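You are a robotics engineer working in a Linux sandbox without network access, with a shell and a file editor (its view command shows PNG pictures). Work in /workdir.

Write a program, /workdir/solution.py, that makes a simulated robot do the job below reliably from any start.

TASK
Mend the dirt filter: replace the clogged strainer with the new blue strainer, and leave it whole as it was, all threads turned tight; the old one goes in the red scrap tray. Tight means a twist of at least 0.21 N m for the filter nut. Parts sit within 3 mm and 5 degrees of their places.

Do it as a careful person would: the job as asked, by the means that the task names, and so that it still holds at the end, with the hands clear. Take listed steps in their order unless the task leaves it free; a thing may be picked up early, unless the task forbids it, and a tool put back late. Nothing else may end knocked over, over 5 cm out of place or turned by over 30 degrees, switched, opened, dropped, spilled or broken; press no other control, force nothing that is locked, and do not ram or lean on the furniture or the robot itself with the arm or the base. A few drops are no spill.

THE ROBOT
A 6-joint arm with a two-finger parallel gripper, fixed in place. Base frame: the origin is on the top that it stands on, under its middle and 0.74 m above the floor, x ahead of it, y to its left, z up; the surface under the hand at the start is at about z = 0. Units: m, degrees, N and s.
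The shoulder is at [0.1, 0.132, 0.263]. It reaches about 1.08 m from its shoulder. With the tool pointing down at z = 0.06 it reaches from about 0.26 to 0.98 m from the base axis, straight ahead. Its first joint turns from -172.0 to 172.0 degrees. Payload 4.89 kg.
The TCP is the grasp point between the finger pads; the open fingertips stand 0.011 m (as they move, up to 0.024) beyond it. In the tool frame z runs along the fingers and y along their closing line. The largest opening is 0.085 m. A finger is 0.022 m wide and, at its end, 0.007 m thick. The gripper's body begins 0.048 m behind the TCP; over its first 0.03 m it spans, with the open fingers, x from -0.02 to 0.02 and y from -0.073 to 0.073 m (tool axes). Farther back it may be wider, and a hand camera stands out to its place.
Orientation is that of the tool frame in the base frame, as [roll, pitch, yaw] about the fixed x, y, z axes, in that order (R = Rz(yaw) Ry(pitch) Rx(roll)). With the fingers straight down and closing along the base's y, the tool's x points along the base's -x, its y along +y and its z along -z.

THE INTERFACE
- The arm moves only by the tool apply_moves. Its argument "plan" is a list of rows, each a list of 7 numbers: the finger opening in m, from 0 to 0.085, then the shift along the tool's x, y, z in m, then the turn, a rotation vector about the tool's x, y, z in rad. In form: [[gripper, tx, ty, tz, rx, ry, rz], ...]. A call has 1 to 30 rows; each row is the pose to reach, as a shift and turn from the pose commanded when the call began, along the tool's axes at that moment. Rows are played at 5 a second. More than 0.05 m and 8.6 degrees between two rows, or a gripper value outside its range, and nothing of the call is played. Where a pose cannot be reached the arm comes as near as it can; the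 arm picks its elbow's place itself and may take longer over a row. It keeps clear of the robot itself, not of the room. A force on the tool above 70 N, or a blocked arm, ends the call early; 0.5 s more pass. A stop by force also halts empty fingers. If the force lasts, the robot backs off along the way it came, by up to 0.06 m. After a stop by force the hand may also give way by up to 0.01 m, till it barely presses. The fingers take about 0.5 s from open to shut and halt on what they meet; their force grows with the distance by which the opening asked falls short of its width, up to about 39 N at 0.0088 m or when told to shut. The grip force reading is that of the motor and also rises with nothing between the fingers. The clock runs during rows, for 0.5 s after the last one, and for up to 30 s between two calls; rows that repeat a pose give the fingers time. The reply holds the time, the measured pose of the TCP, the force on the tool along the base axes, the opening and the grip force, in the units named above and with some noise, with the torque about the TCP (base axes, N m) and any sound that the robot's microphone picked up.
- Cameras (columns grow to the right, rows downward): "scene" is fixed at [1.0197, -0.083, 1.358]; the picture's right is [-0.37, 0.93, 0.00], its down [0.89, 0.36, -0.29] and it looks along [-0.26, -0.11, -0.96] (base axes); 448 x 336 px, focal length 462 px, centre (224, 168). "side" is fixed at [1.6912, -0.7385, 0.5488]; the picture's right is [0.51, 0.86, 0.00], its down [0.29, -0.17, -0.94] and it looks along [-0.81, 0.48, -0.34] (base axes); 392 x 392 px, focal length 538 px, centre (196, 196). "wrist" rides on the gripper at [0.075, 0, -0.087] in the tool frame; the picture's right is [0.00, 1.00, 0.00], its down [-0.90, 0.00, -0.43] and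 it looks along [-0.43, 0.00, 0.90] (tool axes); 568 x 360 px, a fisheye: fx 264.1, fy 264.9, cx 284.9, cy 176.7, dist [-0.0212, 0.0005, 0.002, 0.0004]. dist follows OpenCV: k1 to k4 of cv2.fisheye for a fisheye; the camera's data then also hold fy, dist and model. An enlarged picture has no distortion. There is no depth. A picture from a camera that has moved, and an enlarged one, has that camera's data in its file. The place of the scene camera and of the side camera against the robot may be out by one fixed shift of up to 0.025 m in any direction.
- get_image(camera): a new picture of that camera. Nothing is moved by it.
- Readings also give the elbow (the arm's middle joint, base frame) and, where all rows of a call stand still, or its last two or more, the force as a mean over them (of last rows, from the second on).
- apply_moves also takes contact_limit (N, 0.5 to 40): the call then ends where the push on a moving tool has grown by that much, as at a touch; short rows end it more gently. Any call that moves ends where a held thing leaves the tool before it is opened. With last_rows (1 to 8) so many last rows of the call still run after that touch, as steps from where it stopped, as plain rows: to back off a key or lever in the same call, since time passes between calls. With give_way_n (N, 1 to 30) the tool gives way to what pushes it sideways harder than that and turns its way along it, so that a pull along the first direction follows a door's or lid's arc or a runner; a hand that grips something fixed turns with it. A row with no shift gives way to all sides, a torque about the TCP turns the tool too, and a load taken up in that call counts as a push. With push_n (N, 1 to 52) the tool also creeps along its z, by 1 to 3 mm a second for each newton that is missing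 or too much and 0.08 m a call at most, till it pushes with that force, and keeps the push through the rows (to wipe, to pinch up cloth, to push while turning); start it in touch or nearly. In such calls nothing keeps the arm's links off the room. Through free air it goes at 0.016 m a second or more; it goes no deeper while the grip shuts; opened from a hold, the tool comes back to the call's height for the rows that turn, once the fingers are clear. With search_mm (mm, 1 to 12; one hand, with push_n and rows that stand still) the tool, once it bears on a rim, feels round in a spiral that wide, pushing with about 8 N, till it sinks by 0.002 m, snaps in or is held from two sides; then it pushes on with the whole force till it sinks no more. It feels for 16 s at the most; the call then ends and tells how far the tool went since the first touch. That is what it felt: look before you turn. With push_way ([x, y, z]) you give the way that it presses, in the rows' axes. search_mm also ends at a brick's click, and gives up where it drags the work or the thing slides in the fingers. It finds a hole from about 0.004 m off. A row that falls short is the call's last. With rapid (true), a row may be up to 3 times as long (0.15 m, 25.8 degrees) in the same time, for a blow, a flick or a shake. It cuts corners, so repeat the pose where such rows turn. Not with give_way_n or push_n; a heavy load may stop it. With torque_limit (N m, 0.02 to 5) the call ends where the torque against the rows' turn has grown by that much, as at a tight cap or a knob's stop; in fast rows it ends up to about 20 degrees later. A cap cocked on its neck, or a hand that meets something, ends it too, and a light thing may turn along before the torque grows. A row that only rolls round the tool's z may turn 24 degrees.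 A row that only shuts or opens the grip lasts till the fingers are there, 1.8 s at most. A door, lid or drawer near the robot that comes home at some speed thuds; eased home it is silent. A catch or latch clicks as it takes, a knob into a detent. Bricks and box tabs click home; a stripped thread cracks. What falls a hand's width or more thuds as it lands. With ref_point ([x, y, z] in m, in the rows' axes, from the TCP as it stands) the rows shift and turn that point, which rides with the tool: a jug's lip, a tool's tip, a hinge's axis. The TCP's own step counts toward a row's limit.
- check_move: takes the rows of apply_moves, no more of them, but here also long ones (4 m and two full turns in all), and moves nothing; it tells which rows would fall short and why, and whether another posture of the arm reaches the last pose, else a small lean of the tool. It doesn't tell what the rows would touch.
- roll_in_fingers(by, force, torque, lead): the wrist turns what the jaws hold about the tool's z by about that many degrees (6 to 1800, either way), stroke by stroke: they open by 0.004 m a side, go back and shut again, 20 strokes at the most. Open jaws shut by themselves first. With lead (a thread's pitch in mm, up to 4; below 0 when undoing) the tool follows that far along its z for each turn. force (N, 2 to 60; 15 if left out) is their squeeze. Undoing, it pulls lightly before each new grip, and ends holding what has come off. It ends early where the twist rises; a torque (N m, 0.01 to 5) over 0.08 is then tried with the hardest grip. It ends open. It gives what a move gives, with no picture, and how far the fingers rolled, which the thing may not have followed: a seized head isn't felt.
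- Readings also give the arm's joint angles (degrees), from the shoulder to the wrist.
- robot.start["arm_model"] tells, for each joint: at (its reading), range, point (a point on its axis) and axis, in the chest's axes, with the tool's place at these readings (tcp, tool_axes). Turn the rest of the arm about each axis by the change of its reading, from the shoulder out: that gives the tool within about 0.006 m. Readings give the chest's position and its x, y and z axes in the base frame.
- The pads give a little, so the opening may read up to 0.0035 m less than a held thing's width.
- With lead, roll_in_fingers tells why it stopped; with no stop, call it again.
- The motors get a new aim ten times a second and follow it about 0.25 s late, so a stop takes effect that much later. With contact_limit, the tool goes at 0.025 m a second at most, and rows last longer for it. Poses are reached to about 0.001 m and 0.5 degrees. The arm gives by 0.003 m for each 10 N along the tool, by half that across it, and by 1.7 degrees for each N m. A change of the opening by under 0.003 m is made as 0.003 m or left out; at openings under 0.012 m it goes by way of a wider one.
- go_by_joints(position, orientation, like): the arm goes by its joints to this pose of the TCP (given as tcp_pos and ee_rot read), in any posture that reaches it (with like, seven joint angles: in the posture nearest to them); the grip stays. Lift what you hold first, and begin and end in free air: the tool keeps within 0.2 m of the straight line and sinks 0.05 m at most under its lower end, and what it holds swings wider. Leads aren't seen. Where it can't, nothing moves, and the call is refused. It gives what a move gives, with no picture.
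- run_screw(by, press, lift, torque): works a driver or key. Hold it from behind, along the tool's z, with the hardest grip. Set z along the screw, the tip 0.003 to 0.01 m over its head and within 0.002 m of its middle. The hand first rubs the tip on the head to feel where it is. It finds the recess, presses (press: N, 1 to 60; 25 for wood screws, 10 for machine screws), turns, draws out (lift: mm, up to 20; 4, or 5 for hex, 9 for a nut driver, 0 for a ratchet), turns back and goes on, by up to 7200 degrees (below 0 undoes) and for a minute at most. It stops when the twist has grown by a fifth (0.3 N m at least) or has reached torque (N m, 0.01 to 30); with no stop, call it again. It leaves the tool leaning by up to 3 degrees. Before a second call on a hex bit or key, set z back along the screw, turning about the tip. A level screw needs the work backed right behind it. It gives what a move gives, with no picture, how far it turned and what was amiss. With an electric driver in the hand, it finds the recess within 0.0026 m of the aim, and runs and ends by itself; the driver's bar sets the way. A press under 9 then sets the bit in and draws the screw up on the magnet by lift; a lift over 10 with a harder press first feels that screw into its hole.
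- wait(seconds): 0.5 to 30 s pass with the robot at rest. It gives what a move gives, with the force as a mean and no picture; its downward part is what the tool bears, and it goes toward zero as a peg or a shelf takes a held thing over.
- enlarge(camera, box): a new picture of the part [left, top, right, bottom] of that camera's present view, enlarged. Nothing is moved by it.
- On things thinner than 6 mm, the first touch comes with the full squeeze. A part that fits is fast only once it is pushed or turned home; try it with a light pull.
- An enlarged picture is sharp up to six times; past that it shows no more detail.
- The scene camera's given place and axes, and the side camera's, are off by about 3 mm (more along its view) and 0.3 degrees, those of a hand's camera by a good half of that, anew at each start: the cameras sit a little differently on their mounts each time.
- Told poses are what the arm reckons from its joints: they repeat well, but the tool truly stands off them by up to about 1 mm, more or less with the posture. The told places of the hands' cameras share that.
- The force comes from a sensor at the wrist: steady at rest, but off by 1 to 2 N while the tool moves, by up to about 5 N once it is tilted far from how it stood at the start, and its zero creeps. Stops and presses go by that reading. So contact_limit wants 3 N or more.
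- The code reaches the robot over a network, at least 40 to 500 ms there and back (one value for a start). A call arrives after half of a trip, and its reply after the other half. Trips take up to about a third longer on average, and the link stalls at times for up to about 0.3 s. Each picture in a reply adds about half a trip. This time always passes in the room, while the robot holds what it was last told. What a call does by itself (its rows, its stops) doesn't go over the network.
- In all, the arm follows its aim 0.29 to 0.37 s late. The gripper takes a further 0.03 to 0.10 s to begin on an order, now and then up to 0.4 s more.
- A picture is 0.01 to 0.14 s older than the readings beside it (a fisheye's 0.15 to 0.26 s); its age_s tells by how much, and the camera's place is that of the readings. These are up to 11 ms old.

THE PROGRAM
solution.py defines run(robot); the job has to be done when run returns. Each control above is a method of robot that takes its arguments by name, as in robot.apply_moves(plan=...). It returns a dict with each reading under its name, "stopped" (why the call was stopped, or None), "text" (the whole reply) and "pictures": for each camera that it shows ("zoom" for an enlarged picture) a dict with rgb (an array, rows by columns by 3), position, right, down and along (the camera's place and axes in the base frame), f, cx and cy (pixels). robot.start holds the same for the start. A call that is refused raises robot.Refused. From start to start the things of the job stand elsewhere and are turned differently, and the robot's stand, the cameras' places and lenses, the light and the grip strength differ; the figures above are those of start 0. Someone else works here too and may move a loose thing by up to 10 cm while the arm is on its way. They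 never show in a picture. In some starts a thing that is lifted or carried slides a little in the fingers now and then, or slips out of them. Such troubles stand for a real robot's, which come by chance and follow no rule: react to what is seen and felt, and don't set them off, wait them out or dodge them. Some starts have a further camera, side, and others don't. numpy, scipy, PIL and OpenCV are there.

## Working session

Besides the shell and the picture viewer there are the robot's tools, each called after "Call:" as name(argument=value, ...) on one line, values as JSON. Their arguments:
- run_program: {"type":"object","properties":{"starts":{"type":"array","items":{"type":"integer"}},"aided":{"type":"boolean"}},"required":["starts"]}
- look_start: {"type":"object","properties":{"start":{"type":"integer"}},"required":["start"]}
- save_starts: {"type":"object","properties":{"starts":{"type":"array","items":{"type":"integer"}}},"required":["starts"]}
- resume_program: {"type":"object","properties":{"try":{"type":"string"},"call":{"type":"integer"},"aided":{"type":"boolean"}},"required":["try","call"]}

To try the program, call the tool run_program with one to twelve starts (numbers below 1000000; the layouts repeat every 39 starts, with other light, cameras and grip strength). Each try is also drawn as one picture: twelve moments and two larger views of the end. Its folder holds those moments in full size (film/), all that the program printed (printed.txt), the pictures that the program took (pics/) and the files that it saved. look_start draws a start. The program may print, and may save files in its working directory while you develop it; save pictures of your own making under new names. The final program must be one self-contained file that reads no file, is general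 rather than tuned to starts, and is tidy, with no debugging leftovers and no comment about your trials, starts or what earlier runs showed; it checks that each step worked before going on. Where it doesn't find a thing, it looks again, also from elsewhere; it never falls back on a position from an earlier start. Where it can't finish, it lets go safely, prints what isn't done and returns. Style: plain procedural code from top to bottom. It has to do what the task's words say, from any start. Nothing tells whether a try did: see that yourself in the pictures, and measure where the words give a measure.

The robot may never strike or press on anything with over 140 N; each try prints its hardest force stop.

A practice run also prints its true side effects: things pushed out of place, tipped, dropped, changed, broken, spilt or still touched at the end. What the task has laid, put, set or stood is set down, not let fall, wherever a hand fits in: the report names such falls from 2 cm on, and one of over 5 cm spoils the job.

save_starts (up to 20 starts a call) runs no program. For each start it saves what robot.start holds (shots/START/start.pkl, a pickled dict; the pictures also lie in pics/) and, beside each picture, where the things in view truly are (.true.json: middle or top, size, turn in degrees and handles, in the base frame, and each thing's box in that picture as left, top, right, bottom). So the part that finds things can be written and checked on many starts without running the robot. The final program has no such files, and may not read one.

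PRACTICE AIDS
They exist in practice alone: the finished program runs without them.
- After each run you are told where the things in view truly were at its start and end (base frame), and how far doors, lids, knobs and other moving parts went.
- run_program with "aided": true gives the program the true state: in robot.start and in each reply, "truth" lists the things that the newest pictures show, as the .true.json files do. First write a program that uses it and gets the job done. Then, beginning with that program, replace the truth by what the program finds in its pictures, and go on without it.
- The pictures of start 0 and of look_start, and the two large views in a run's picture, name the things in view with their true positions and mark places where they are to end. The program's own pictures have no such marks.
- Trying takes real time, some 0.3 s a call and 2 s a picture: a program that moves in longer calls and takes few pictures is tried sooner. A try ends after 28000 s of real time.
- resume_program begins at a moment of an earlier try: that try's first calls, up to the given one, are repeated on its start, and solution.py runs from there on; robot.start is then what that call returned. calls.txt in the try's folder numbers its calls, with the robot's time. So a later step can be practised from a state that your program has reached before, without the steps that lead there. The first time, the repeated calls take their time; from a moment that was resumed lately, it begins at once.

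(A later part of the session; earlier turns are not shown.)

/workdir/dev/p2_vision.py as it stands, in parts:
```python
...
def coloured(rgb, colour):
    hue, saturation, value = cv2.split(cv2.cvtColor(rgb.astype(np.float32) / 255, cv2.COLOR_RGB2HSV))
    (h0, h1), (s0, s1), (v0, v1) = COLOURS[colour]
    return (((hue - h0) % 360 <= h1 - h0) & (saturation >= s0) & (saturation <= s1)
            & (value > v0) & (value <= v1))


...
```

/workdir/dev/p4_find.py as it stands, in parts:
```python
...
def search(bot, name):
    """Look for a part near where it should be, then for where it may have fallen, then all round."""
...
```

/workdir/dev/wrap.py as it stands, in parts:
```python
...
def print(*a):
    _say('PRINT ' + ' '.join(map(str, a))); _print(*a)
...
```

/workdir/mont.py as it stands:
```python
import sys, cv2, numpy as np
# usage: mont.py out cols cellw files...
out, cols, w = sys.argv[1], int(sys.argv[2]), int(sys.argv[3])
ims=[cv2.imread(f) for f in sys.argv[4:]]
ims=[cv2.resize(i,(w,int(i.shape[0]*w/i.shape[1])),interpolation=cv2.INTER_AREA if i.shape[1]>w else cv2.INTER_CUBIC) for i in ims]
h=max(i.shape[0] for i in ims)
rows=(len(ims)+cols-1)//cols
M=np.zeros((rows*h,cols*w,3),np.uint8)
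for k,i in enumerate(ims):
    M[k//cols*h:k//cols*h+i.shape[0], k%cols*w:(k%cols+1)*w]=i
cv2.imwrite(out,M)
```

```bash
cd /workdir && cat dev/p4b_fallen.py dev/p5_job.py
```

```text
# ---------------------------------------------------------------- fallen parts

def in_the_clear(bot, points, place):
    """The share of the points that a survey picture shows against the mat, or against ground like that at place."""
    clear = np.zeros(len(points), bool)
    for _, cam in bot.survey:
        pixels = np.float32(project(cam, np.vstack([point(place, 0.0), points])[None]))
        rgb = cv2.remap(cam["rgb"], *pixels, cv2.INTER_LINEAR)
        ground, behind = rgb[0, 0].astype(float), rgb[0, 1:]
        clear |= coloured(rgb, "mat")[0, 1:] | (np.abs(behind - ground).max(axis=1) < 0.2 * ground.max() - 8)
    return clear.mean()


def has_room(bot, name, place):
    """Whether the hand can lean every way at a place."""
    ring = np.array([point(place[:2] + 0.08 * heading(k * np.pi / 12), 0.0) for k in range(24)])
    return (distance(place, bot.stud) > 0.15 and nearest_other(bot, name, place) > 0.08
            and 0.35 < distance(place, bot.column) < 0.75 and in_the_clear(bot, ring, place) > 0.9)


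def hand_points(target, axes, gap):
    """Points all over the fingers, their links, the gripper's body and the camera."""
    boxes = [((-0.011, gap / 2, -0.02), (0.011, gap / 2 + 0.008, 0.022)),
             ((-0.02, gap / 2, -0.08), (0.02, 0.065, -0.025)),
             ((-0.04, 0, -0.16), (0.04, 0.04, -0.05)),
             ((0.05, 0, -0.11), (0.1, 0.03, -0.07))]
    grid = np.mgrid[0:1:5j, 0:1:5j, 0:1:5j].reshape(3, -1).T
    half = np.vstack([low + grid * np.subtract(high, low) for low, high in boxes])
    return target + np.vstack([half, half * [1, -1, 1]]) @ axes.T


def wrist_points(target, axes):
    """The middles of the wrist's joints; the forearm comes from the robot on the hand's right."""
    right = point(heading(inward_yaw(target) + np.pi / 2), 0.0)
    return target + np.cumsum([-0.242 * axes[:, 2], 0.1 * unit(np.cross(axes[:, 2], right)), 0.127 * right], axis=0)


def awkwardness(bot, name, target, axes, gap):
    """A cost for a pose of the hand at a part: it grows where the hand would meet something or leans badly."""
    posts = [(bot.stud, 0.034, PARTS["bowl"].seat), (bot.stud, 0.004, STUD_TOP)] + [
        (place, PARTS[other].width / 2, place[2] + PARTS[other].height)
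        for other, place in bot.places.items() if other != name]
    depth = max(
        margin + np.minimum(radius - np.linalg.norm(points[:, :2] - place[:2], axis=1), top - points[:, 2]).max()
        for points, margin in ((hand_points(target, axes, gap), 0.006), (wrist_points(target, axes), 0.07))
        for place, radius, top in posts)
    wrist = -axes[:2, 2]  # it leans best outward and to the left, away from the forearm
    lean, amiss = np.linalg.norm(wrist), 1 - unit(wrist) @ heading(inward_yaw(target) - 0.75 * np.pi)
    turn = 1 - np.cos(yaw_of(axes) - yaw_of(bot.aim_axes))
    return (300 * max(depth, 0) + 0.1 * lean * (1 + amiss) + 10 * max(lean - 0.55, 0) * max(amiss - 0.3, 0)
            + 0.1 * turn)


def unsteadiness(part, axis, lean):
    """A cost for setting a part down at a lean of the hand, with its axis given in the tool's frame.

    Upright is best, then on its side, then on its head; in between it would topple.
    """
    tilt = np.degrees(np.arccos(np.clip((pointing_down(0.0, lean) @ axis)[2], -1, 1)))
    tilt = min(tilt, 180 - tilt) if part.reversible else tilt
    return np.interp(tilt, [0, 20, 35, 70, 80, 100, 110, 160, 170], [0, 0.2, 4, 4, 1, 1, 4, 4, 2])


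def next_grip_cost(bot, name, spot, axis):
    """A cost for leaving a part on its side: to stand it up, the wrist has to lean over its top."""
    yaw = np.arctan2(axis[1], axis[0])
    grips = [pointing_down(top + turn, lean) for top in ([yaw, yaw + np.pi] if PARTS[name].reversible else [yaw])
             for turn, lean in ((0.0, LEANS[0]), (np.pi, LEANS[-1]))]
    cost = min(awkwardness(bot, name, point(spot, 0.025), axes, bot.gap + 0.03) for axes in grips)
    return min(cost, 0.9) * (1 - axis[2] ** 2)


def cheapest(bot, options):
    """The cheapest of the options for a pose that the arm can reach."""
    for option in sorted(options, key=lambda option: option.cost)[:25]:
        if can_reach(bot, option.target, option.axes):
            return option
    raise Unfinished("a fallen part is out of reach")


def is_flat(body):
    return abs(body.axis[2]) > 0.75


def grip_body(bot, name, body, roomy):
    """Grip a part in any pose, across its round side or else by its ends, so that it can be turned upright."""
    part = PARTS[name]
    middle = point(body.middle, max(body.middle[2], -farthest(part, body.axis, -UP)[2]))
    fly(bot, middle)
    options = []
    for turn in np.radians(np.arange(0, 360, 30 if is_flat(body) else 90)):
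        for lean in LEANS:
            axes = pointing_down(np.arctan2(body.axis[1], body.axis[0]) + turn, lean)
            axis = axes.T @ body.axis
            width = part.height if abs(axis[1]) > 0.7 else part.width
            gap = min(1.3 * width + 0.013, 0.085)
            target = middle - 0.013 * axes[:, 2]
            cost = (awkwardness(bot, name, target, axes, gap) + min(unsteadiness(part, axis, end) for end in LEANS)
                    + sum(3 for failed in bot.failed_grips if np.abs(failed - axes).max() < 0.4))
            if not roomy:
                points = hand_points(target, axes, gap)
                cost += sum(weight * (1 - in_the_clear(bot, points[points[:, 2] < target[2] + z], middle))
                            for z, weight in ((0.01, 8), (0.1, 4)))
            options.append(SimpleNamespace(cost=cost, target=target, axes=axes, width=width, gap=gap))
    grip = cheapest(bot, options)
    bot.failed_grips.append(grip.axes)
    travel(bot, point(grip.target, TRAVEL_Z + 0.02), grip.axes, grip.gap)
    if move(bot, grip.target, step=0.005, contact=5):
        if bot.tcp[2] > grip.target[2] + 0.013:
            raise Mishap(f"the hand met something on its way down to the {name}")
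        move(bot, bot.aim + 0.002 * UP)  # the fingertips come off the bench
    close_on(bot, name, grip.width)
    bot.failed_grips.clear()
    top = middle + part.height / 2 * body.axis
    bot.grasp = SimpleNamespace(top=bot.axes.T @ (top - bot.tcp), axis=bot.axes.T @ body.axis)


def turn_over_spot(bot, name, spot):
    """Take the held part to just over a spot, turned as near to upright as it can be set down."""
    part = PARTS[name]
    middle = bot.grasp.top - part.height / 2 * bot.grasp.axis
    if move(bot, bot.aim + 0.04 * UP, step=0.005, contact=15):
        raise Mishap(f"the {name} is caught")
    if distance(bot.tcp, spot) > 0.03:
        if distance(bot.tcp, bot.hints.get("mat", bot.stud)) > 0.35:
            fly(bot, spot)
        travel(bot, point(spot, 0.1), pointing_down(inward_yaw(spot)))
    options = []
    for turn in np.radians(np.arange(-120, 121, 30)):
        for lean in LEANS:
            axes = pointing_down(inward_yaw(spot) + turn, lean)
            axis = axes @ bot.grasp.axis
            target = spot - axes @ middle + max(-farthest(part, axis, -UP)[2], 0.016) * UP
            cost = (awkwardness(bot, name, target, axes, bot.gap + 0.022) + unsteadiness(part, bot.grasp.axis, lean)
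                    + next_grip_cost(bot, name, spot, axis))
            options.append(SimpleNamespace(cost=cost, target=target, axes=axes))
    pose = cheapest(bot, options)
    face(bot, yaw_of(pose.axes))
    move(bot, pose.target + 0.03 * UP, pose.axes, step=0.015)


def set_right(bot, name, body, roomy):
    """Turn a part towards upright: where it is, if that place is roomy, and else on a free spot."""
    spot = point(body.middle, 0.0) if roomy else free_spot(bot)
    grip_body(bot, name, body, roomy)
    try:
        turn_over_spot(bot, name, spot)
    finally:
        if bot.held:
            middle = bot.grasp.top - PARTS[name].height / 2 * bot.grasp.axis
            move(bot, point(bot.aim, 0.0), step=0.004, contact=5)
            let_go(bot)
            bot.places[name] = point(bot.tcp + bot.axes @ middle, 0.0)
    rise(bot, TRAVEL_Z)


def locate(bot, name):
    """The foot of a part, measured from close above it. One that has moved is sought, and stood up if need be."""
    part = PARTS[name]
    for attempt in range(12):
        last = bot.places.get(name)
        foot = None if last is None else see_in_place(bot, name)
        if foot is not None:
            bot.places[name] = foot
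            return foot
        body = search(bot, name)
        bot.places[name] = point(body.middle, 0.0)
        crowded = is_crowded(bot, name, body.middle)
        if is_flat(body):
            if not crowded and (last is None or distance(body.middle, last) > 0.008):
                continue
            on_its_head = not (crowded or part.reversible or is_on_stud(bot, body.middle))
            body.axis = -UP if on_its_head else UP  # from close above it was not upright
        stays = attempt % 3 < 2 and has_room(bot, name, body.middle)  # every third time it goes to another spot
        set_right(bot, name, body, stays)
    raise Unfinished(f"the {name} could not be stood up")


# ---------------------------------------------------------------- handling parts

def pick_up(bot, name, foot):
    """Come down on a part that stands under the hand, on the stud or elsewhere, and grip it."""
    part = PARTS[name]
    move(bot, foot + max(part.height + 0.03, part.hold + 0.012) * UP)
    try:
        if move(bot, foot + part.hold * UP, step=0.005, contact=6):
            raise Mishap(f"the fingers met something on their way down to the {name}")
        close_on(bot, name)
    except Mishap:
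        rise(bot, TRAVEL_Z)
        if not is_on_stud(bot, foot) and distance(locate(bot, name), foot) < 0.003:  # it needs another grip
            bot.failed_grips.append(bot.aim_axes)
            set_right(bot, name, standing(part, foot), False)
        raise


def carry(bot, foot):
    """Lift the held part clear of the stud and take it over a place, still at that height."""
    yaw = yaw_of(bot.aim_axes)
    top_of_way = STUD_TOP + 0.012
    if held_foot(bot)[2] < top_of_way - 0.002:
        move(bot, bot.aim + (top_of_way - held_foot(bot)[2]) * UP, step=0.025)
    elif held_foot(bot)[2] > top_of_way + 0.05:
        move(bot, within_reach(bot, foot, bot.tcp[2]), step=0.03)
    move(bot, *pose_for(bot, point(foot, top_of_way), yaw), step=0.03)


def set_down(bot, foot):
    """Lower the held part till it stands, and let go of it."""
    yaw = yaw_of(bot.aim_axes)
    check_grasp(bot)
    move(bot, *pose_for(bot, foot + 0.01 * UP, yaw), step=0.03)
    if not move(bot, *pose_for(bot, foot - 0.008 * UP, yaw), step=0.004, contact=4):
        raise Mishap(f"the {bot.held} found nothing to stand on")
    let_go(bot)


def put_aside(bot, name):
    """Stand the held part on its place on the mat, and see that it stands there."""
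    carry(bot, bot.spots[name])
    set_down(bot, bot.spots[name])
    locate(bot, name)


def is_scrapped(bot, name):
    """Whether a part stands well inside the scrap tray, as seen from above it."""
    foot = locate(bot, name)
    rise(bot, TRAVEL_Z + 0.02)
    tray = see_scrap_tray(wide_look(bot), foot)
    return tray is not None and distance(foot, tray) < 0.04


def put_in_scrap(bot, name):
    """Stand the held part in the scrap tray, and see that it is there."""
    for _ in range(4):
        carry(bot, within_reach(bot, bot.scrap, 0.2))
        seen = see_scrap_tray(wide_look(bot), bot.tcp)
        bot.scrap = find_scrap_tray(bot) if seen is None else seen
        if seen is not None and distance(seen, bot.tcp) < 0.05:
            break
    else:
        raise Mishap("the hand did not get over the scrap tray")
    set_down(bot, within_reach(bot, seen, seen[2]))
    if not is_scrapped(bot, name):
        raise Mishap(f"the {name} is not in the scrap tray")


def present_to_stud(bot, name, roll=None):
    """Bring the held part squarely over the stud, to just above where its close fit begins."""
    part = PARTS[name]
    carry(bot, bot.stud)
    if roll is not None:
        roll_to(bot, roll)
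    yaw = yaw_of(bot.aim_axes)
    if not check_grasp(bot):
        carry(bot, bot.spots[name])
        set_down(bot, bot.spots[name])
        raise Mishap(f"the {name} did not lie squarely in the fingers")
    if move(bot, *pose_for(bot, point(bot.stud, part.meets + 0.004), yaw), step=0.005, contact=6):
        raise Mishap(f"the {name} met something on its way down")
    return yaw


def put_on_stud(bot, name):
    """Slide the held part down the stud to its seat, let go, and see that it sits there."""
    part = PARTS[name]
    yaw = present_to_stud(bot, name)
    for _ in range(5):
        move(bot, *pose_for(bot, point(bot.stud, part.seat - 0.006), yaw), step=0.004, contact=6)
        if held_foot(bot)[2] < part.seat + 0.002:
            break
        # It has caught on an edge: circle a little under a light press.
        circle = [point(0.0007 * heading(k * np.pi / 4), -0.0015) for k in range(9)] + [-0.0015 * UP]
        play(bot, [[bot.gap, *bot.aim_axes.T @ shift, 0, 0, 0] for shift in circle])
    else:
        raise Mishap(f"the {name} does not come home")
    let_go(bot)
    if not is_seated(bot, name):
        raise Mishap(f"the {name} does not sit in its place")


def back_off(bot):
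    """After a mishap, go straight up into free air."""
    try:
        rise(bot, TRAVEL_Z + 0.02)
    except (Mishap, bot.robot.Refused) as mishap:
        print(mishap)


def retry(bot, step, *args):
    """Do a step, starting it anew after each mishap."""
    for _ in range(8):
        try:
            return step(bot, *args)
        except Mishap as mishap:
            print(f"{mishap}; trying again")
            back_off(bot)
    raise Unfinished("a step kept failing")


def transfer(bot, name, deliver):
    """Find a part and pick it up, unless the hand has it already, and deliver it."""
    if bot.held != name:
        foot = locate(bot, name)
        if deliver is put_aside and has_room(bot, name, foot):
            return  # it has slipped, and can wait where it stands
        if deliver is not put_aside and not is_on_stud(bot, foot):
            bot.spots[name] = foot  # it can be put back there
        if name == "nut" and is_on_stud(bot, foot):
            undo_nut(bot)  # it has slipped onto the stud, and may have caught the thread
        else:
            pick_up(bot, name, foot)
    deliver(bot, name)


# ---------------------------------------------------------------- the nut

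def reach_round_nut(bot, roll, z):
    """With the fingers open round the nut, roll the hand to roll and centre it on the stud."""
    if abs(roll - bot.roll) > 2:
        roll_to(bot, roll)
    if distance(bot.aim, bot.stud) > 0.0004 or abs(bot.aim[2] - z) > 0.0007 or bot.aim_axes[2, 2] > -0.99997:
        move(bot, point(bot.stud, z), pointing_down(yaw_of(bot.aim_axes)), step=0.01)


def stroke(bot, degrees, press, gap, pivot=(0, 0, 0), pace=23.5, **limits):
    """Turn the nut with the jaws at gap, following its lead and pressing (m, down) on top of it."""
    lead = PITCH * degrees / 360
    rows = roll_rows(gap, degrees, shift=(0, 0, lead + press), pivot=pivot, pace=pace)
    return play(bot, [[gap, 0, 0, 0, 0, 0, 0]] * (gap != bot.gap) + rows + [rows[-1]] * 2, **limits)


def release_nut(bot, press):
    """Take the press off the nut and open the fingers round it."""
    bot.held = None
    play(bot, [[gap, 0, 0, -press, 0, 0, 0] for gap in (bot.gap, PARTS["nut"].width + 0.012)])


def undo_nut(bot):
    """Unscrew the nut stroke by stroke, pulling lightly, and end holding it."""
    nut = PARTS["nut"]
    pull = 0.002
    z = bot.places["nut"][2] + nut.hold
    travel(bot, point(bot.stud, z + 0.025), pointing_down(yaw_of(bot.aim_axes)), gap=nut.width + 0.014)
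    if move(bot, point(bot.stud, z), step=0.005, contact=6):
        raise Mishap("the fingers met something on their way down to the nut")
    for count in range(14):
        reach_round_nut(bot, STROKE_END, z)
        before = bot.tcp[2]
        squeeze = 0.012 if count == 0 and bot.on_thread else nut.squeeze  # a tight nut takes the hardest grip
        if stroke(bot, -STROKE_END - bot.roll, -pull, nut.width - squeeze):
            release_nut(bot, 0.0)
            raise Mishap("a stroke on the nut was stopped")
        if bot.reply["finger_gap"] < nut.width - 0.003:
            raise Mishap("the nut is not between the fingers")
        risen = bot.tcp[2] - before
        if risen > PITCH * 2 * STROKE_END / 360 + pull / 2:
            if not move(bot, bot.aim + 0.008 * UP, step=0.003, contact=5):
                break
            release_nut(bot, 0.0)
        else:
            release_nut(bot, -pull)
        z += min(risen, PITCH)
        bot.places["nut"] = point(bot.stud, z - nut.hold)
    else:
        raise Unfinished("the nut does not come off")
    bot.on_thread = False
    close_on(bot, "nut")
    move(bot, bot.aim + 0.012 * UP)
    face(bot, bot.yaw)


def take_nut_off(bot):
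    if bot.on_thread:
        if bot.places["nut"][2] == PARTS["nut"].seat and not is_seated(bot, "nut"):  # the filter has been moved
            find_filter(bot)
            calibrate(bot)
        undo_nut(bot)
    transfer(bot, "nut", put_aside)


def start_nut(bot, name):
    """Set the held nut on the stud and turn it till a light pull shows that the thread has taken."""
    yaw = present_to_stud(bot, name, -STROKE_END)
    touched = move(bot, *pose_for(bot, point(bot.stud, STUD_TOP - 0.007), yaw), step=0.003, contact=4)
    if not touched or held_foot(bot)[2] < STUD_TOP - 0.005:
        raise Mishap("the nut did not meet the stud")
    pivot = point(bot.grasp.top, 0.0)
    if stroke(bot, STROKE_END - bot.roll, 0.0015, bot.gap, pivot, torque_limit=0.15):
        stroke(bot, -STROKE_END - bot.roll, 0.0, bot.gap, pivot)
        raise Mishap("the nut binds on the first turn")
    before = bot.tcp[2]
    play(bot, [[bot.gap, 0, 0, -0.004 * share, 0, 0, 0] for share in (0.5, 1, 1)])
    if bot.tcp[2] - before > 0.0015:
        raise Mishap("the thread did not take")
    bot.places[name] = point(bot.stud, held_foot(bot)[2])
    release_nut(bot, -0.0025)
    bot.on_thread = True


def tighten_nut(bot):
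    """Run the nut down in long strokes, then turn it tight in small steps."""
    nut = PARTS["nut"]
    press = 0.001
    z = bot.places["nut"][2] + nut.hold
    for _ in range(14):
        reach_round_nut(bot, -STROKE_END, z)
        before = bot.tcp[2]
        near_home = z - nut.hold - nut.seat < 0.002
        snug = stroke(bot, 240 if near_home else STROKE_END - bot.roll, press, nut.width - nut.squeeze,
                      pace=9 if near_home else 23.5, torque_limit=0.12)
        z += bot.tcp[2] - before
        bot.places["nut"] = point(bot.stud, z - nut.hold)
        snug = snug or bot.reply["torque"][2] > 0.14
        release_nut(bot, 0.0 if snug else press)
        if snug and turn_tight(bot, z):
            return
    raise Unfinished("the nut does not come tight")


def turn_tight(bot, z):
    """Turn the nut by small steps in the hardest grip; tell whether it has come tight."""
    reach_round_nut(bot, min(bot.roll, 70.0), z)
    zero = bot.reply["torque"][2]
    set_jaws(bot, 0.0)
    degrees, readings, greatest = 3.0, [0.0], 0.0
    for _ in range(30):
        play(bot, roll_rows(0.0, degrees, shift=(0, 0, PITCH * degrees / 360)))
        readings.append(bot.reply["torque"][2] - zero)
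        felt = np.mean(readings[-2:])  # a single reading jitters
        greatest = max(greatest, felt)
        riding_over = felt < greatest - 0.15  # the twist falls off as the pads pass a rib of the knurl
        if greatest > (TIGHT if riding_over else FULL_TWIST):
            break
    release_nut(bot, 0.0)
    return greatest > TIGHT


def put_nut_on(bot):
    if not bot.on_thread:
        transfer(bot, "nut", start_nut)
    tighten_nut(bot)
    rise(bot, 0.175)
    if not is_seated(bot, "nut"):
        raise Unfinished("the nut is tight but does not sit in its place")


# ---------------------------------------------------------------- the job

def begin(robot):
    """The record of what is known of the robot and the parts."""
    bot = SimpleNamespace(robot=robot, gap=0.085, held=None, grasp=None, mount=np.zeros(6), stud=None, yaw=None,
                          on_thread=True, hints={}, scene_shift=np.zeros(3), places={}, spots={}, scrap=None,
                          survey=[], failed_grips=[])
    note(bot, robot.start)
    bot.aim, bot.aim_axes = bot.tcp, bot.axes
    bot.column = np.add(robot.start["chest position"], robot.start["arm_model"]["point"][0])[:2]
    cam = robot.start["pictures"]["wrist"]
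    bot.lens = dict(cam, position=bot.axes.T @ (cam["position"] - bot.tcp),
                    **{way: bot.axes.T @ cam[way] for way in ("right", "down", "along")})
    return bot


def give_up(bot):
    """Stand a held part somewhere safe and lift the hand clear."""
    try:
        if bot.held:
            spot = bot.spots[bot.held]
            carry(bot, spot)
            set_down(bot, spot)
    except (Mishap, bot.robot.Refused) as mishap:
        print(mishap)
    back_off(bot)


def run(robot):
    bot = begin(robot)
    doing = "finding the filter"
    try:
        retry(bot, find_filter)
        retry(bot, calibrate)
        bot.survey = retry(bot, survey)

        doing = "taking off the nut"
        bot.spots["nut"] = retry(bot, free_spot)
        retry(bot, take_nut_off)
        for name in ("seal collar", "bowl", "ring magnet"):
            doing = f"taking off the {name}"
            bot.spots[name] = retry(bot, free_spot)
            retry(bot, transfer, name, put_aside)

        doing = "scrapping the clogged strainer"
        bot.scrap = bot.spots["clogged strainer"] = retry(bot, find_scrap_tray)
        retry(bot, transfer, "clogged strainer", put_in_scrap)

        for name in ("blue strainer", "ring magnet", "bowl", "seal collar"):
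            doing = f"putting on the {name}"
            retry(bot, transfer, name, put_on_stud)
        doing = "putting on the nut"
        retry(bot, put_nut_on)

        doing = "checking the scrap tray"
        if not retry(bot, is_scrapped, "clogged strainer"):
            retry(bot, transfer, "clogged strainer", put_in_scrap)
        fly(bot, bot.stud)
        print("Done: the blue strainer is in, the nut is tight and the clogged strainer is in the scrap tray.")
    except (Unfinished, Mishap, robot.Refused) as trouble:
        print(f"Not done: {doing}, and all that comes after it ({trouble}).")
        give_up(bot)
```

```bash
cd /workdir && ls runs/038_start37/pics | grep png | tr '\n' ' '; python mont.py /tmp/m.png 4 380 $(ls runs/038_start37/pics/*.png | head -16)
```

```text
000_scene.png 000_side.png 000_wrist.png 003_wrist.png 005_zoom.png 008_zoom.png 010_zoom.png 012_zoom.png 016_wrist.png 018_zoom.png 020_zoom.png 022_zoom.png 025_zoom.png 028_wrist.png 030_zoom.png 035_zoom.png 039_zoom.png 042_zoom.png 046_zoom.png 049_zoom.png 056_wrist.png 059_wrist.png 063_wrist.png 068_wrist.png 072_zoom.png 113_zoom.png 121_zoom.png 125_wrist.png 130_zoom.png 137_zoom.png 145_zoom.png 150_wrist.png 154_zoom.png 162_zoom.png 170_zoom.png 174_wrist.png 179_zoom.png 186_zoom.png 194_zoom.png 199_wrist.png 203_zoom.png 207_wrist.png 209_zoom.png 213_wrist.png 216_zoom.png 219_zoom.png 223_wrist.png 226_zoom.png 229_zoom.png 232_zoom.png 236_wrist.png 239_zoom.png 242_zoom.png 246_zoom.png 249_zoom.png 252_wrist.png 255_zoom.png 259_zoom.png 262_zoom.png 266_wrist.png 288_zoom.png 296_wrist.png 298_zoom.png 305_zoom.png 308_wrist.png 313_wrist.png 315_zoom.png 329_zoom.png 337_zoom.png 343_zoom.png 351_zoom.png 358_zoom.png 364_zoom.png 371_zoom.png 375_wrist.png 377_zoom.png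 382_zoom.png 390_zoom.png 396_zoom.png 402_zoom.png 410_zoom.png 416_zoom.png 422_zoom.png 431_zoom.png 467_zoom.png 
```

View /workdir/runs/038_start37/pics/467_zoom.png

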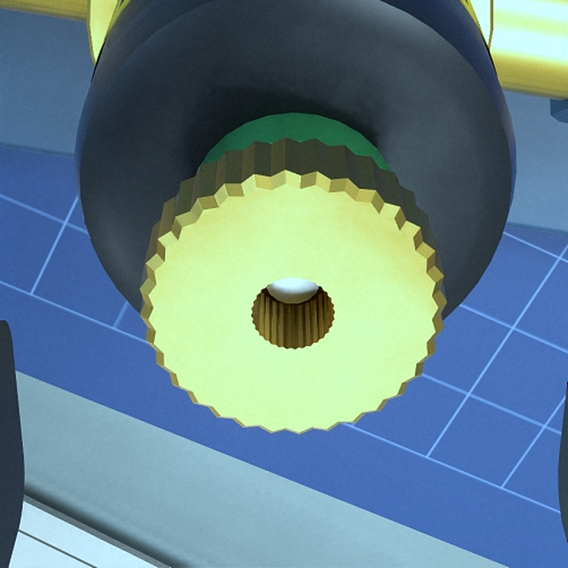

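View /tmp/m.png

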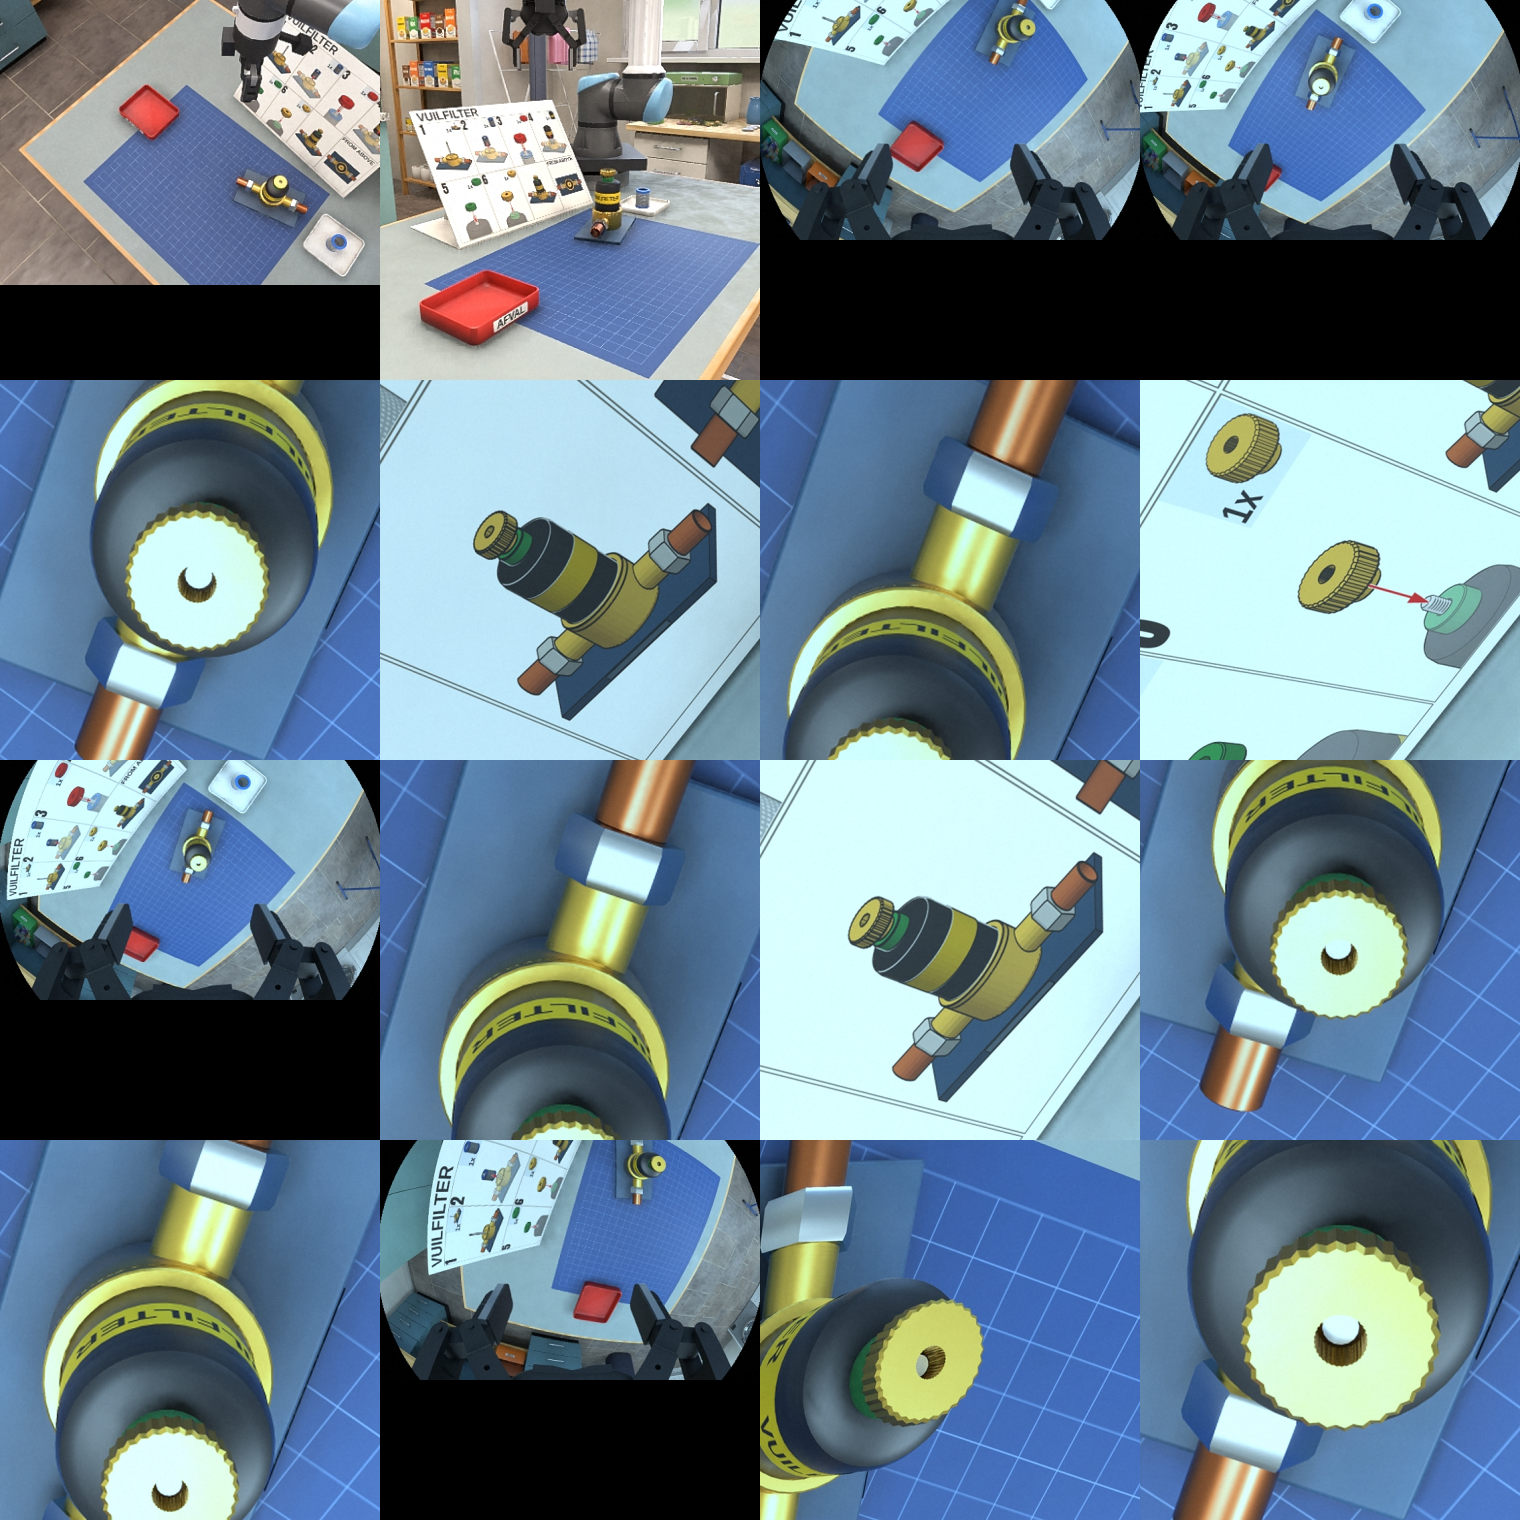

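```bash
cd /workdir && python - <<'E'
import cv2, numpy as np
im=cv2.imread('runs/038_start37/pics/467_zoom.png')[...,::-1]
for (x,y) in ((200,300),(300,230),(380,320),(300,400),(250,380)):
    p=im[y-3:y+4,x-3:x+4].reshape(-1,3).mean(0)
    print(p, cv2.cvtColor(np.float32(p[None,None]/255),cv2.COLOR_RGB2HSV).ravel())
E
cd runs/038_start37/pics; python ../../../mont.py /tmp/m2.png 4 380 199_wrist.png 203_zoom.png 207_wrist.png 209_zoom.png 213_wrist.png 216_zoom.png 255_zoom.png 259_zoom.png 262_zoom.png 288_zoom.png 298_zoom.png 305_zoom.png; cat /workdir/dev/qual.py; ls /workdir/shots | wc -l; ls /workdir/runs | wc -l; df -h /workdir | tail -1
```

```text
[208.34693878 254.2244898  180.04081633] [97.10592     0.29180378  0.9969588 ]
[207.55102041 248.3877551  167.7755102 ] [90.39495     0.3245419   0.97406965]
[208.3877551  254.6122449  186.36734694] [100.63997      0.26803455   0.99847937]
[207.93877551 254.65306122 184.16326531] [99.762596    0.2768072   0.99863946]
[207.7755102  254.20408163 182.42857143] [98.8115      0.28235382  0.99687874]
import sys,glob,re,collections,numpy as np
Q=collections.defaultdict(list)
for f in sorted(sum((glob.glob(f'/workdir/runs/{r}_*/log.txt') for r in sys.argv[1:]),[])):
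    ctx=None; held=None
    for l in open(f):
        m=re.match(r"> (\w+) \[(?:'([^']*)')?",l)
        if m:
            if m.group(1) in('pick_up','undo_nut'): held=m.group(2) or 'nut'
            if m.group(1) in('see_in_place','spot_upright','is_seated','calibrate','check_grasp'): ctx=(m.group(1),m.group(2) or (held if m.group(1)=='check_grasp' else 'nut'))
        if l.startswith('    ring'):
            q=0 if 'None' in l else float(l.rsplit(',',1)[1].strip(' )\n'))
            z=0 if not q else float(re.findall(r'-?\d+\.\d*',l)[2])
            Q[ctx].append((q,f.split('/')[-2][9:],z))
for k,v in sorted(Q.items(),key=str):
    g=sorted(x for x in v if x[0]); print(k,len(v),'none',len(v)-len(g),'med',np.median([x[0] for x in g]) if g else None,' '.join(f'{q}/{s}/{z:.3f}' for q,s,z in g[:12]))
62
205
/dev/vda        252G  9.4G   72G  12% /
```

View /tmp/m2.png

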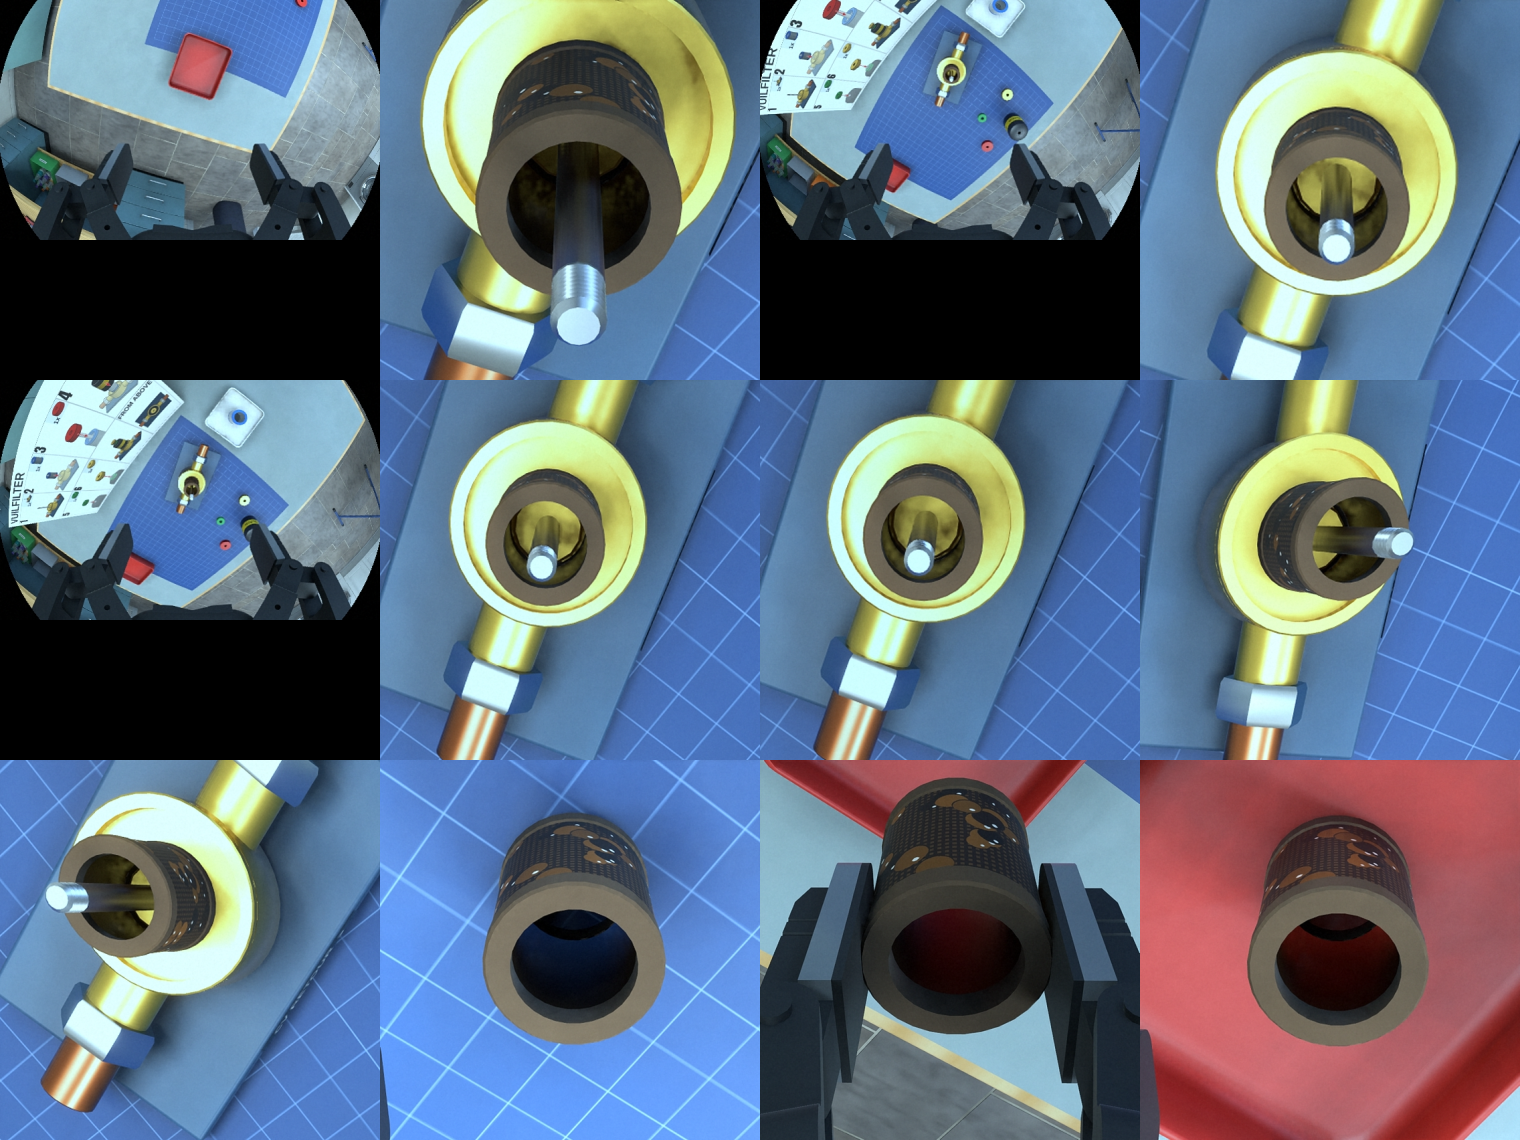

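```bash
cd /workdir; cat > dev/t31.py <<'E'
import sys,glob,re,cv2,numpy as np
sys.path.insert(0,'/workdir'); import solution as S
seen={}
for f in sorted(glob.glob('/workdir/runs/*/pics/000_wrist.png')+glob.glob('/workdir/shots/*/pics/*wrist.png')):
    m=re.search(r'start(\d+)|shots/(\d+)',f); s=int(m.group(1) or m.group(2)); seen[s]=f
rows=[]
for s,f in sorted(seen.items()):
    im=cv2.imread(f)[...,::-1].copy()
    sm=cv2.blur(im,(3,3)).reshape(-1,3).astype(float)
    lum=sm.min(1)
    top=sm[lum>=np.percentile(lum,99.5)].mean(0)
    mat=np.median(im[S.coloured(im,'mat')],axis=0)
    rows.append((s,*top,*mat))
R=np.array(rows); np.set_printoptions(suppress=True,precision=2,linewidth=200)
print(len(R))
for r in R[np.argsort(R[:,1]/R[:,3])][list(range(12))+list(range(-12,0))]: print(r, (r[1:4]/r[2]), r[4:]/r[5])
lw=np.log(R[:,[1,3]]/R[:,[2]]); lm=np.log(R[:,[4,6]]/R[:,[5]])
print('white',lw.mean(0),lw.std(0),'mat',lm.mean(0),lm.std(0),'mat-white',(lm-lw).std(0))
print(np.corrcoef(np.hstack([lw,lm]).T))
E
python dev/t31.py
```

```text
145
[ 37.   216.61 254.61 254.63  72.   114.   187.  ] [0.85 1.   1.  ] [0.63 1.   1.64]
[ 16.   207.64 223.05 221.9   61.    88.   135.  ] [0.93 1.   0.99] [0.69 1.   1.53]
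[ 29.   174.81 188.99 185.03  63.    79.   125.  ] [0.92 1.   0.98] [0.8  1.   1.58]
[ 90.   178.4  192.02 187.2   80.   109.   162.  ] [0.93 1.   0.97] [0.73 1.   1.49]
[198.   225.31 233.13 235.67  98.   128.   189.  ] [0.97 1.   1.01] [0.77 1.   1.48]
[171.   191.59 193.07 196.89  87.   116.   175.  ] [0.99 1.   1.02] [0.75 1.   1.51]
[141.   207.59 211.43 212.86  67.    89.   138.  ] [0.98 1.   1.01] [0.75 1.   1.55]
[135.   225.17 231.87 230.04  81.   108.   162.  ] [0.97 1.   0.99] [0.75 1.   1.5 ]
[ 66.   227.32 234.82 231.9   80.   105.   156.  ] [0.97 1.   0.99] [0.76 1.   1.49]
[161.   206.42 212.51 210.36  67.    90.   139.  ] [0.97 1.   0.99] [0.74 1.   1.54]
[200.   249.15 252.6  253.3   81.   107.   163.  ] [0.99 1.   1.  ] [0.76 1.   1.52]
[ 93.   178.13 183.55 180.13  90.   111.   159.  ] [0.97 1.   0.98] [0.81 1.   1.43]
[166.   248.27 237.13 222.89  88.   104.   144.  ] [1.05 1.   0.94] [0.85 1.   1.38]
[ 82.   254.15 246.7  227.09  85.   101.   139.  ] [1.03 1.   0.92] [0.84 1.   1.38]
[ 10.   213.07 202.09 190.12  69.    84.   122.  ] [1.05 1.   0.94] [0.82 1.   1.45]
[134.   232.71 222.67 204.97  87.   104.   144.  ] [1.05 1.   0.92] [0.84 1.   1.38]
[ 84.   236.17 225.32 206.76  79.    95.   132.  ] [1.05 1.   0.92] [0.83 1.   1.39]
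[100.   231.83 220.19 201.84  78.    94.   130.  ] [1.05 1.   0.92] [0.83 1.   1.38]
[126.   252.8  237.59 219.29  89.   106.   149.  ] [1.06 1.   0.92] [0.84 1.   1.41]
[ 92.   231.72 214.26 199.01  74.    86.   121.  ] [1.08 1.   0.93] [0.86 1.   1.41]
[ 24.   241.97 228.27 206.38  78.    92.   128.  ] [1.06 1.   0.9 ] [0.85 1.   1.39]
[ 33.   245.17 225.88 204.87  83.    94.   128.  ] [1.09 1.   0.91] [0.88 1.   1.36]
[ 51.   235.93 218.11 196.75  80.    92.   124.  ] [1.08 1.   0.9 ] [0.87 1.   1.35]
[  6.   236.46 217.89 196.28  72.    84.   116.  ] [1.09 1.   0.9 ] [0.86 1.   1.38]
white [ 0.   -0.03] [0.03 0.03] mat [-0.23  0.36] [0.04 0.04] mat-white [0.03 0.04]
[[ 1.   -0.52  0.71 -0.43]
 [-0.52  1.   -0.53  0.4 ]
 [ 0.71 -0.53  1.   -0.76]
 [-0.43  0.4  -0.76  1.  ]]
```

```bash
cd /workdir && cat dev/offline.py dev/wrap.py dev/build.sh dev/t21.py; ls -la runs/03[4-7]*/replies.pkl | wc -l; ls -la runs/037*/replies.pkl | head -3; nproc; ls runs/037_start195 runs/037_start195/pics | head -20; cat runs/038_start37/pics/467_zoom.json
```

```text
"""python3 offline.py RUN : replays a try's own solution.py against its recorded replies; gives calls = [(name, kw, reply)]"""
import sys, os, pickle
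class Done(BaseException): pass
def replay(run, src=None, upto=None):
    run=os.path.abspath(run); g={}; exec(open(src or run+'/solution.py').read(), g)
    rec=pickle.load(open(run+'/replies.pkl','rb')); calls=[]
    class Fake:
        Refused=type('Refused',(Exception,),{}); start=g['_unpack'](rec[0][1])
        def __getattr__(self,k):
            def call(**kw):
                n=len(calls)+1
                if n>=len(rec) or (upto and n>upto): raise Done
                assert rec[n][0]==k,(n,k,rec[n][0]); r=g['_unpack'](rec[n][1]); calls.append((k,kw,r)); return r
            return call
    g['_REPLAY']=None; cwd=os.getcwd(); os.makedirs('/tmp/off',exist_ok=True); os.chdir('/tmp/off')
    try: g['run'](Fake())
    except Done: pass
    finally: os.chdir(cwd)
    return g, Fake.start, calls


# ================= development logging (not part of the final program)
import functools as _ft, pickle as _pk, traceback as _tb
np.set_printoptions(precision=4, suppress=True, linewidth=220)
_LOG = []; _REC = []; _REPLAY = None; _HOOKS = {}
def _say(s):
    _LOG.append(s)
def _pack(r):
    if isinstance(r, Exception): return ('refused', str(r))
    return dict(r, pictures={k: dict(c, rgb=cv2.imencode('.png', c['rgb'])[1]) for k, c in r.get('pictures', {}).items()})
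def _unpack(r):
    return dict(r, pictures={k: dict(c, rgb=cv2.imdecode(c['rgb'], 1)) for k, c in r['pictures'].items()})
class _Proxy:
    def __init__(self, robot):
        self._r = robot; self.start = robot.start; self.Refused = robot.Refused; self.n = 0; self.truth = {}; self.old = []
        if _REPLAY:
            self.old = _pk.load(open(_REPLAY[0], 'rb'))[:_REPLAY[1] + 1]
            self.start = _unpack(self.old[0][1])
        _REC.append(('start', _pack(self.start)))
    def __getattr__(self, k):
        f = getattr(self._r, k)
        def call(**kw):
            if self.n + 1 < len(self.old):
                name, r = self.old[self.n + 1]
                assert name == k, (self.n + 1, name, k)
                r = _unpack(r)
            else:
                try:
                    r = f(**kw)
                except self._r.Refused as e:
                    _say(f'REFUSED {k} {e}'); raise
            self.n += 1
            _REC.append((k, _pack(r)))
            if k == 'check_move':
                _say(f"  #{self.n} check {r['text']}")
            elif k in ('enlarge', 'get_image'):
                tr = [(t['name'], t.get('centre', t.get('top')), t.get('tilt')) for t in r.get('truth', [])]
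                ch = [t for t in tr if self.truth.get(t[0]) != t]; self.truth.update({t[0]: t for t in tr})
                _say(f"  #{self.n} {k} {kw} {ch or ''}")
            else:
                ex = [l for l in r['text'].split('\n') if l.split(':')[0] not in ('time','tcp_pos','ee_rot','contact_force','torque','finger_gap','finger_force','joint angles','elbow','chest position','chest axes','mean force') and not l.startswith('joints allow')]
                if k != 'wait': _say(f"  #{self.n} t={r['time']} n={len(kw.get('plan', []))} p={r['tcp_pos']} r={r['ee_rot']} j7={r['joint angles'][-1]} F={r.get('mean force', r['contact_force'])} Tz={r['torque'][2]} g={r['finger_gap']} ff={r['finger_force']} {ex or ''}")
            return r
        return call
def _trace(name):
    f = globals()[name]
    @_ft.wraps(f)
    def g(bot, *a, **k):
        args = [x.__name__ if callable(x) else x for x in a if isinstance(x, (str, np.ndarray, float)) or callable(x)]
        _say(f'> {name} {args}')
        try:
            r = f(bot, *a, **k)
        except Exception as e:
            _say(f'! {name}: {type(e).__name__} {e}'); raise
        extra = {'check_grasp': lambda: vars(bot.grasp), 'calibrate': lambda: (bot.mount*1000, bot.places['nut'])}.get(name, str)()
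        if r is not None or extra: _say(f'< {name} {r} {extra}')
        return r
    globals()[name] = g
for _n in _TRACED:
    if _n in globals(): _trace(_n)
_mr = measure_ring
def measure_ring(*a, **k):
    r = _mr(*a, **k); _say(f'    ring {None if r is None else (r.top, np.round(np.degrees(r.axis[:2]),1), round(r.quality,2))}'); return r
_print = print
def print(*a):
    _say('PRINT ' + ' '.join(map(str, a))); _print(*a)
_run = run
def run(robot):
    try:
        _run(_Proxy(robot))
    except Exception:
        _say(_tb.format_exc()); raise
    finally:
        open('log.txt', 'w').write('\n'.join(_LOG) + '\n')
        _pk.dump(_REC, open('replies.pkl', 'wb'))
#!/bin/bash
cd /workdir/dev
cat p1_model.py p2_vision.py p3_motion.py p4_find.py p4b_fallen.py p5_job.py > ../solution.py
if [ "$1" = dev ]; then
  echo "_TRACED = 'find_filter calibrate free_spot find_scrap_tray is_seated locate search see_body see_in_place spot_upright is_scrapped set_right grip_body turn_over_spot cheapest has_room hint check_grasp pick_up carry set_down put_aside put_in_scrap present_to_stud put_on_stud undo_nut start_nut tighten_nut turn_tight twist back_off give_up'.split()" >> ../solution.py
  cat wrap.py >> ../solution.py
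  [ -n "$2" ] && cat $2 >> ../solution.py
fi
python3 -m py_compile ../solution.py && wc -l ../solution.py; rm -rf ../__pycache__
import sys,glob,pickle,os,json
exec(open('/workdir/solution.py').read())
np.set_printoptions(precision=2,suppress=True,linewidth=200)
for n in sorted(map(int,os.listdir('/workdir/shots'))):
    s=pickle.load(open(f'/workdir/shots/{n}/start.pkl','rb'))
    T={}
    for f in glob.glob(f'/workdir/shots/{n}/pics/*.true.json'):
        j=json.load(open(f)); j=j if isinstance(j,list) else j['things']
        T.update({t['name']:t for t in j})
    seen=read_scene(s['pictures']['scene'])
    line=f'{n:4d}'
    for k,t in (('filter','filter head'),('scrap tray','scrap'),('blue strainer','blue strainer')):
        c=T.get(t) and T[t].get('centre',T[t].get('top'))
        line+='    -  ' if k not in seen else '    ?  ' if not c else f' {distance(seen[k],c):6.3f}'
    for cname in ('scene','wrist'):
        cam=s['pictures'][cname]; stud=np.array(T['filter head']['centre'])
        rgb,pl=top_view(cam,point(stud,0),0.4,0.004)
        hsv=cv2.cvtColor(rgb.astype(np.float32)/255,cv2.COLOR_RGB2HSV)
        loose=(hsv[...,0]>190)&(hsv[...,0]<260)&(hsv[...,1]>0.2)
        m=cv2.erode(blobs(loose)[0].astype(np.uint8),None,iterations=3)>0
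        line+=f' | {np.percentile(hsv[m][:,0],[5,95]).round()} {np.percentile(hsv[m][:,1],[5,95])} {coloured(rgb,"mat")[m].mean():.2f}'
    print(line)
48
-rw-r--r-- 1 agent agent 21394932 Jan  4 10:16 runs/037_start19/replies.pkl
-rw-r--r-- 1 agent agent 20998855 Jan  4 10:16 runs/037_start195/replies.pkl
-rw-r--r-- 1 agent agent 22827904 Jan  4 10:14 runs/037_start196/replies.pkl
2
runs/037_start195:
calls.txt
film
film.png
log.txt
pics
printed.txt
replies.pkl
solution.py

runs/037_start195/pics:
000_scene.json
000_scene.png
000_side.json
000_side.png
000_wrist.json
000_wrist.png
005_wrist.json
005_wrist.png
007_zoom.json
{"position": [0.4538, 0.0431, 0.2618], "right": [0.9709, -0.2397, -0.0024], "down": [-0.2151, -0.8758, 0.4321], "along": [-0.1057, -0.419, -0.9018], "f": 1356.0, "cx": 283.2, "cy": 173.4, "age_s": 0.186}
```

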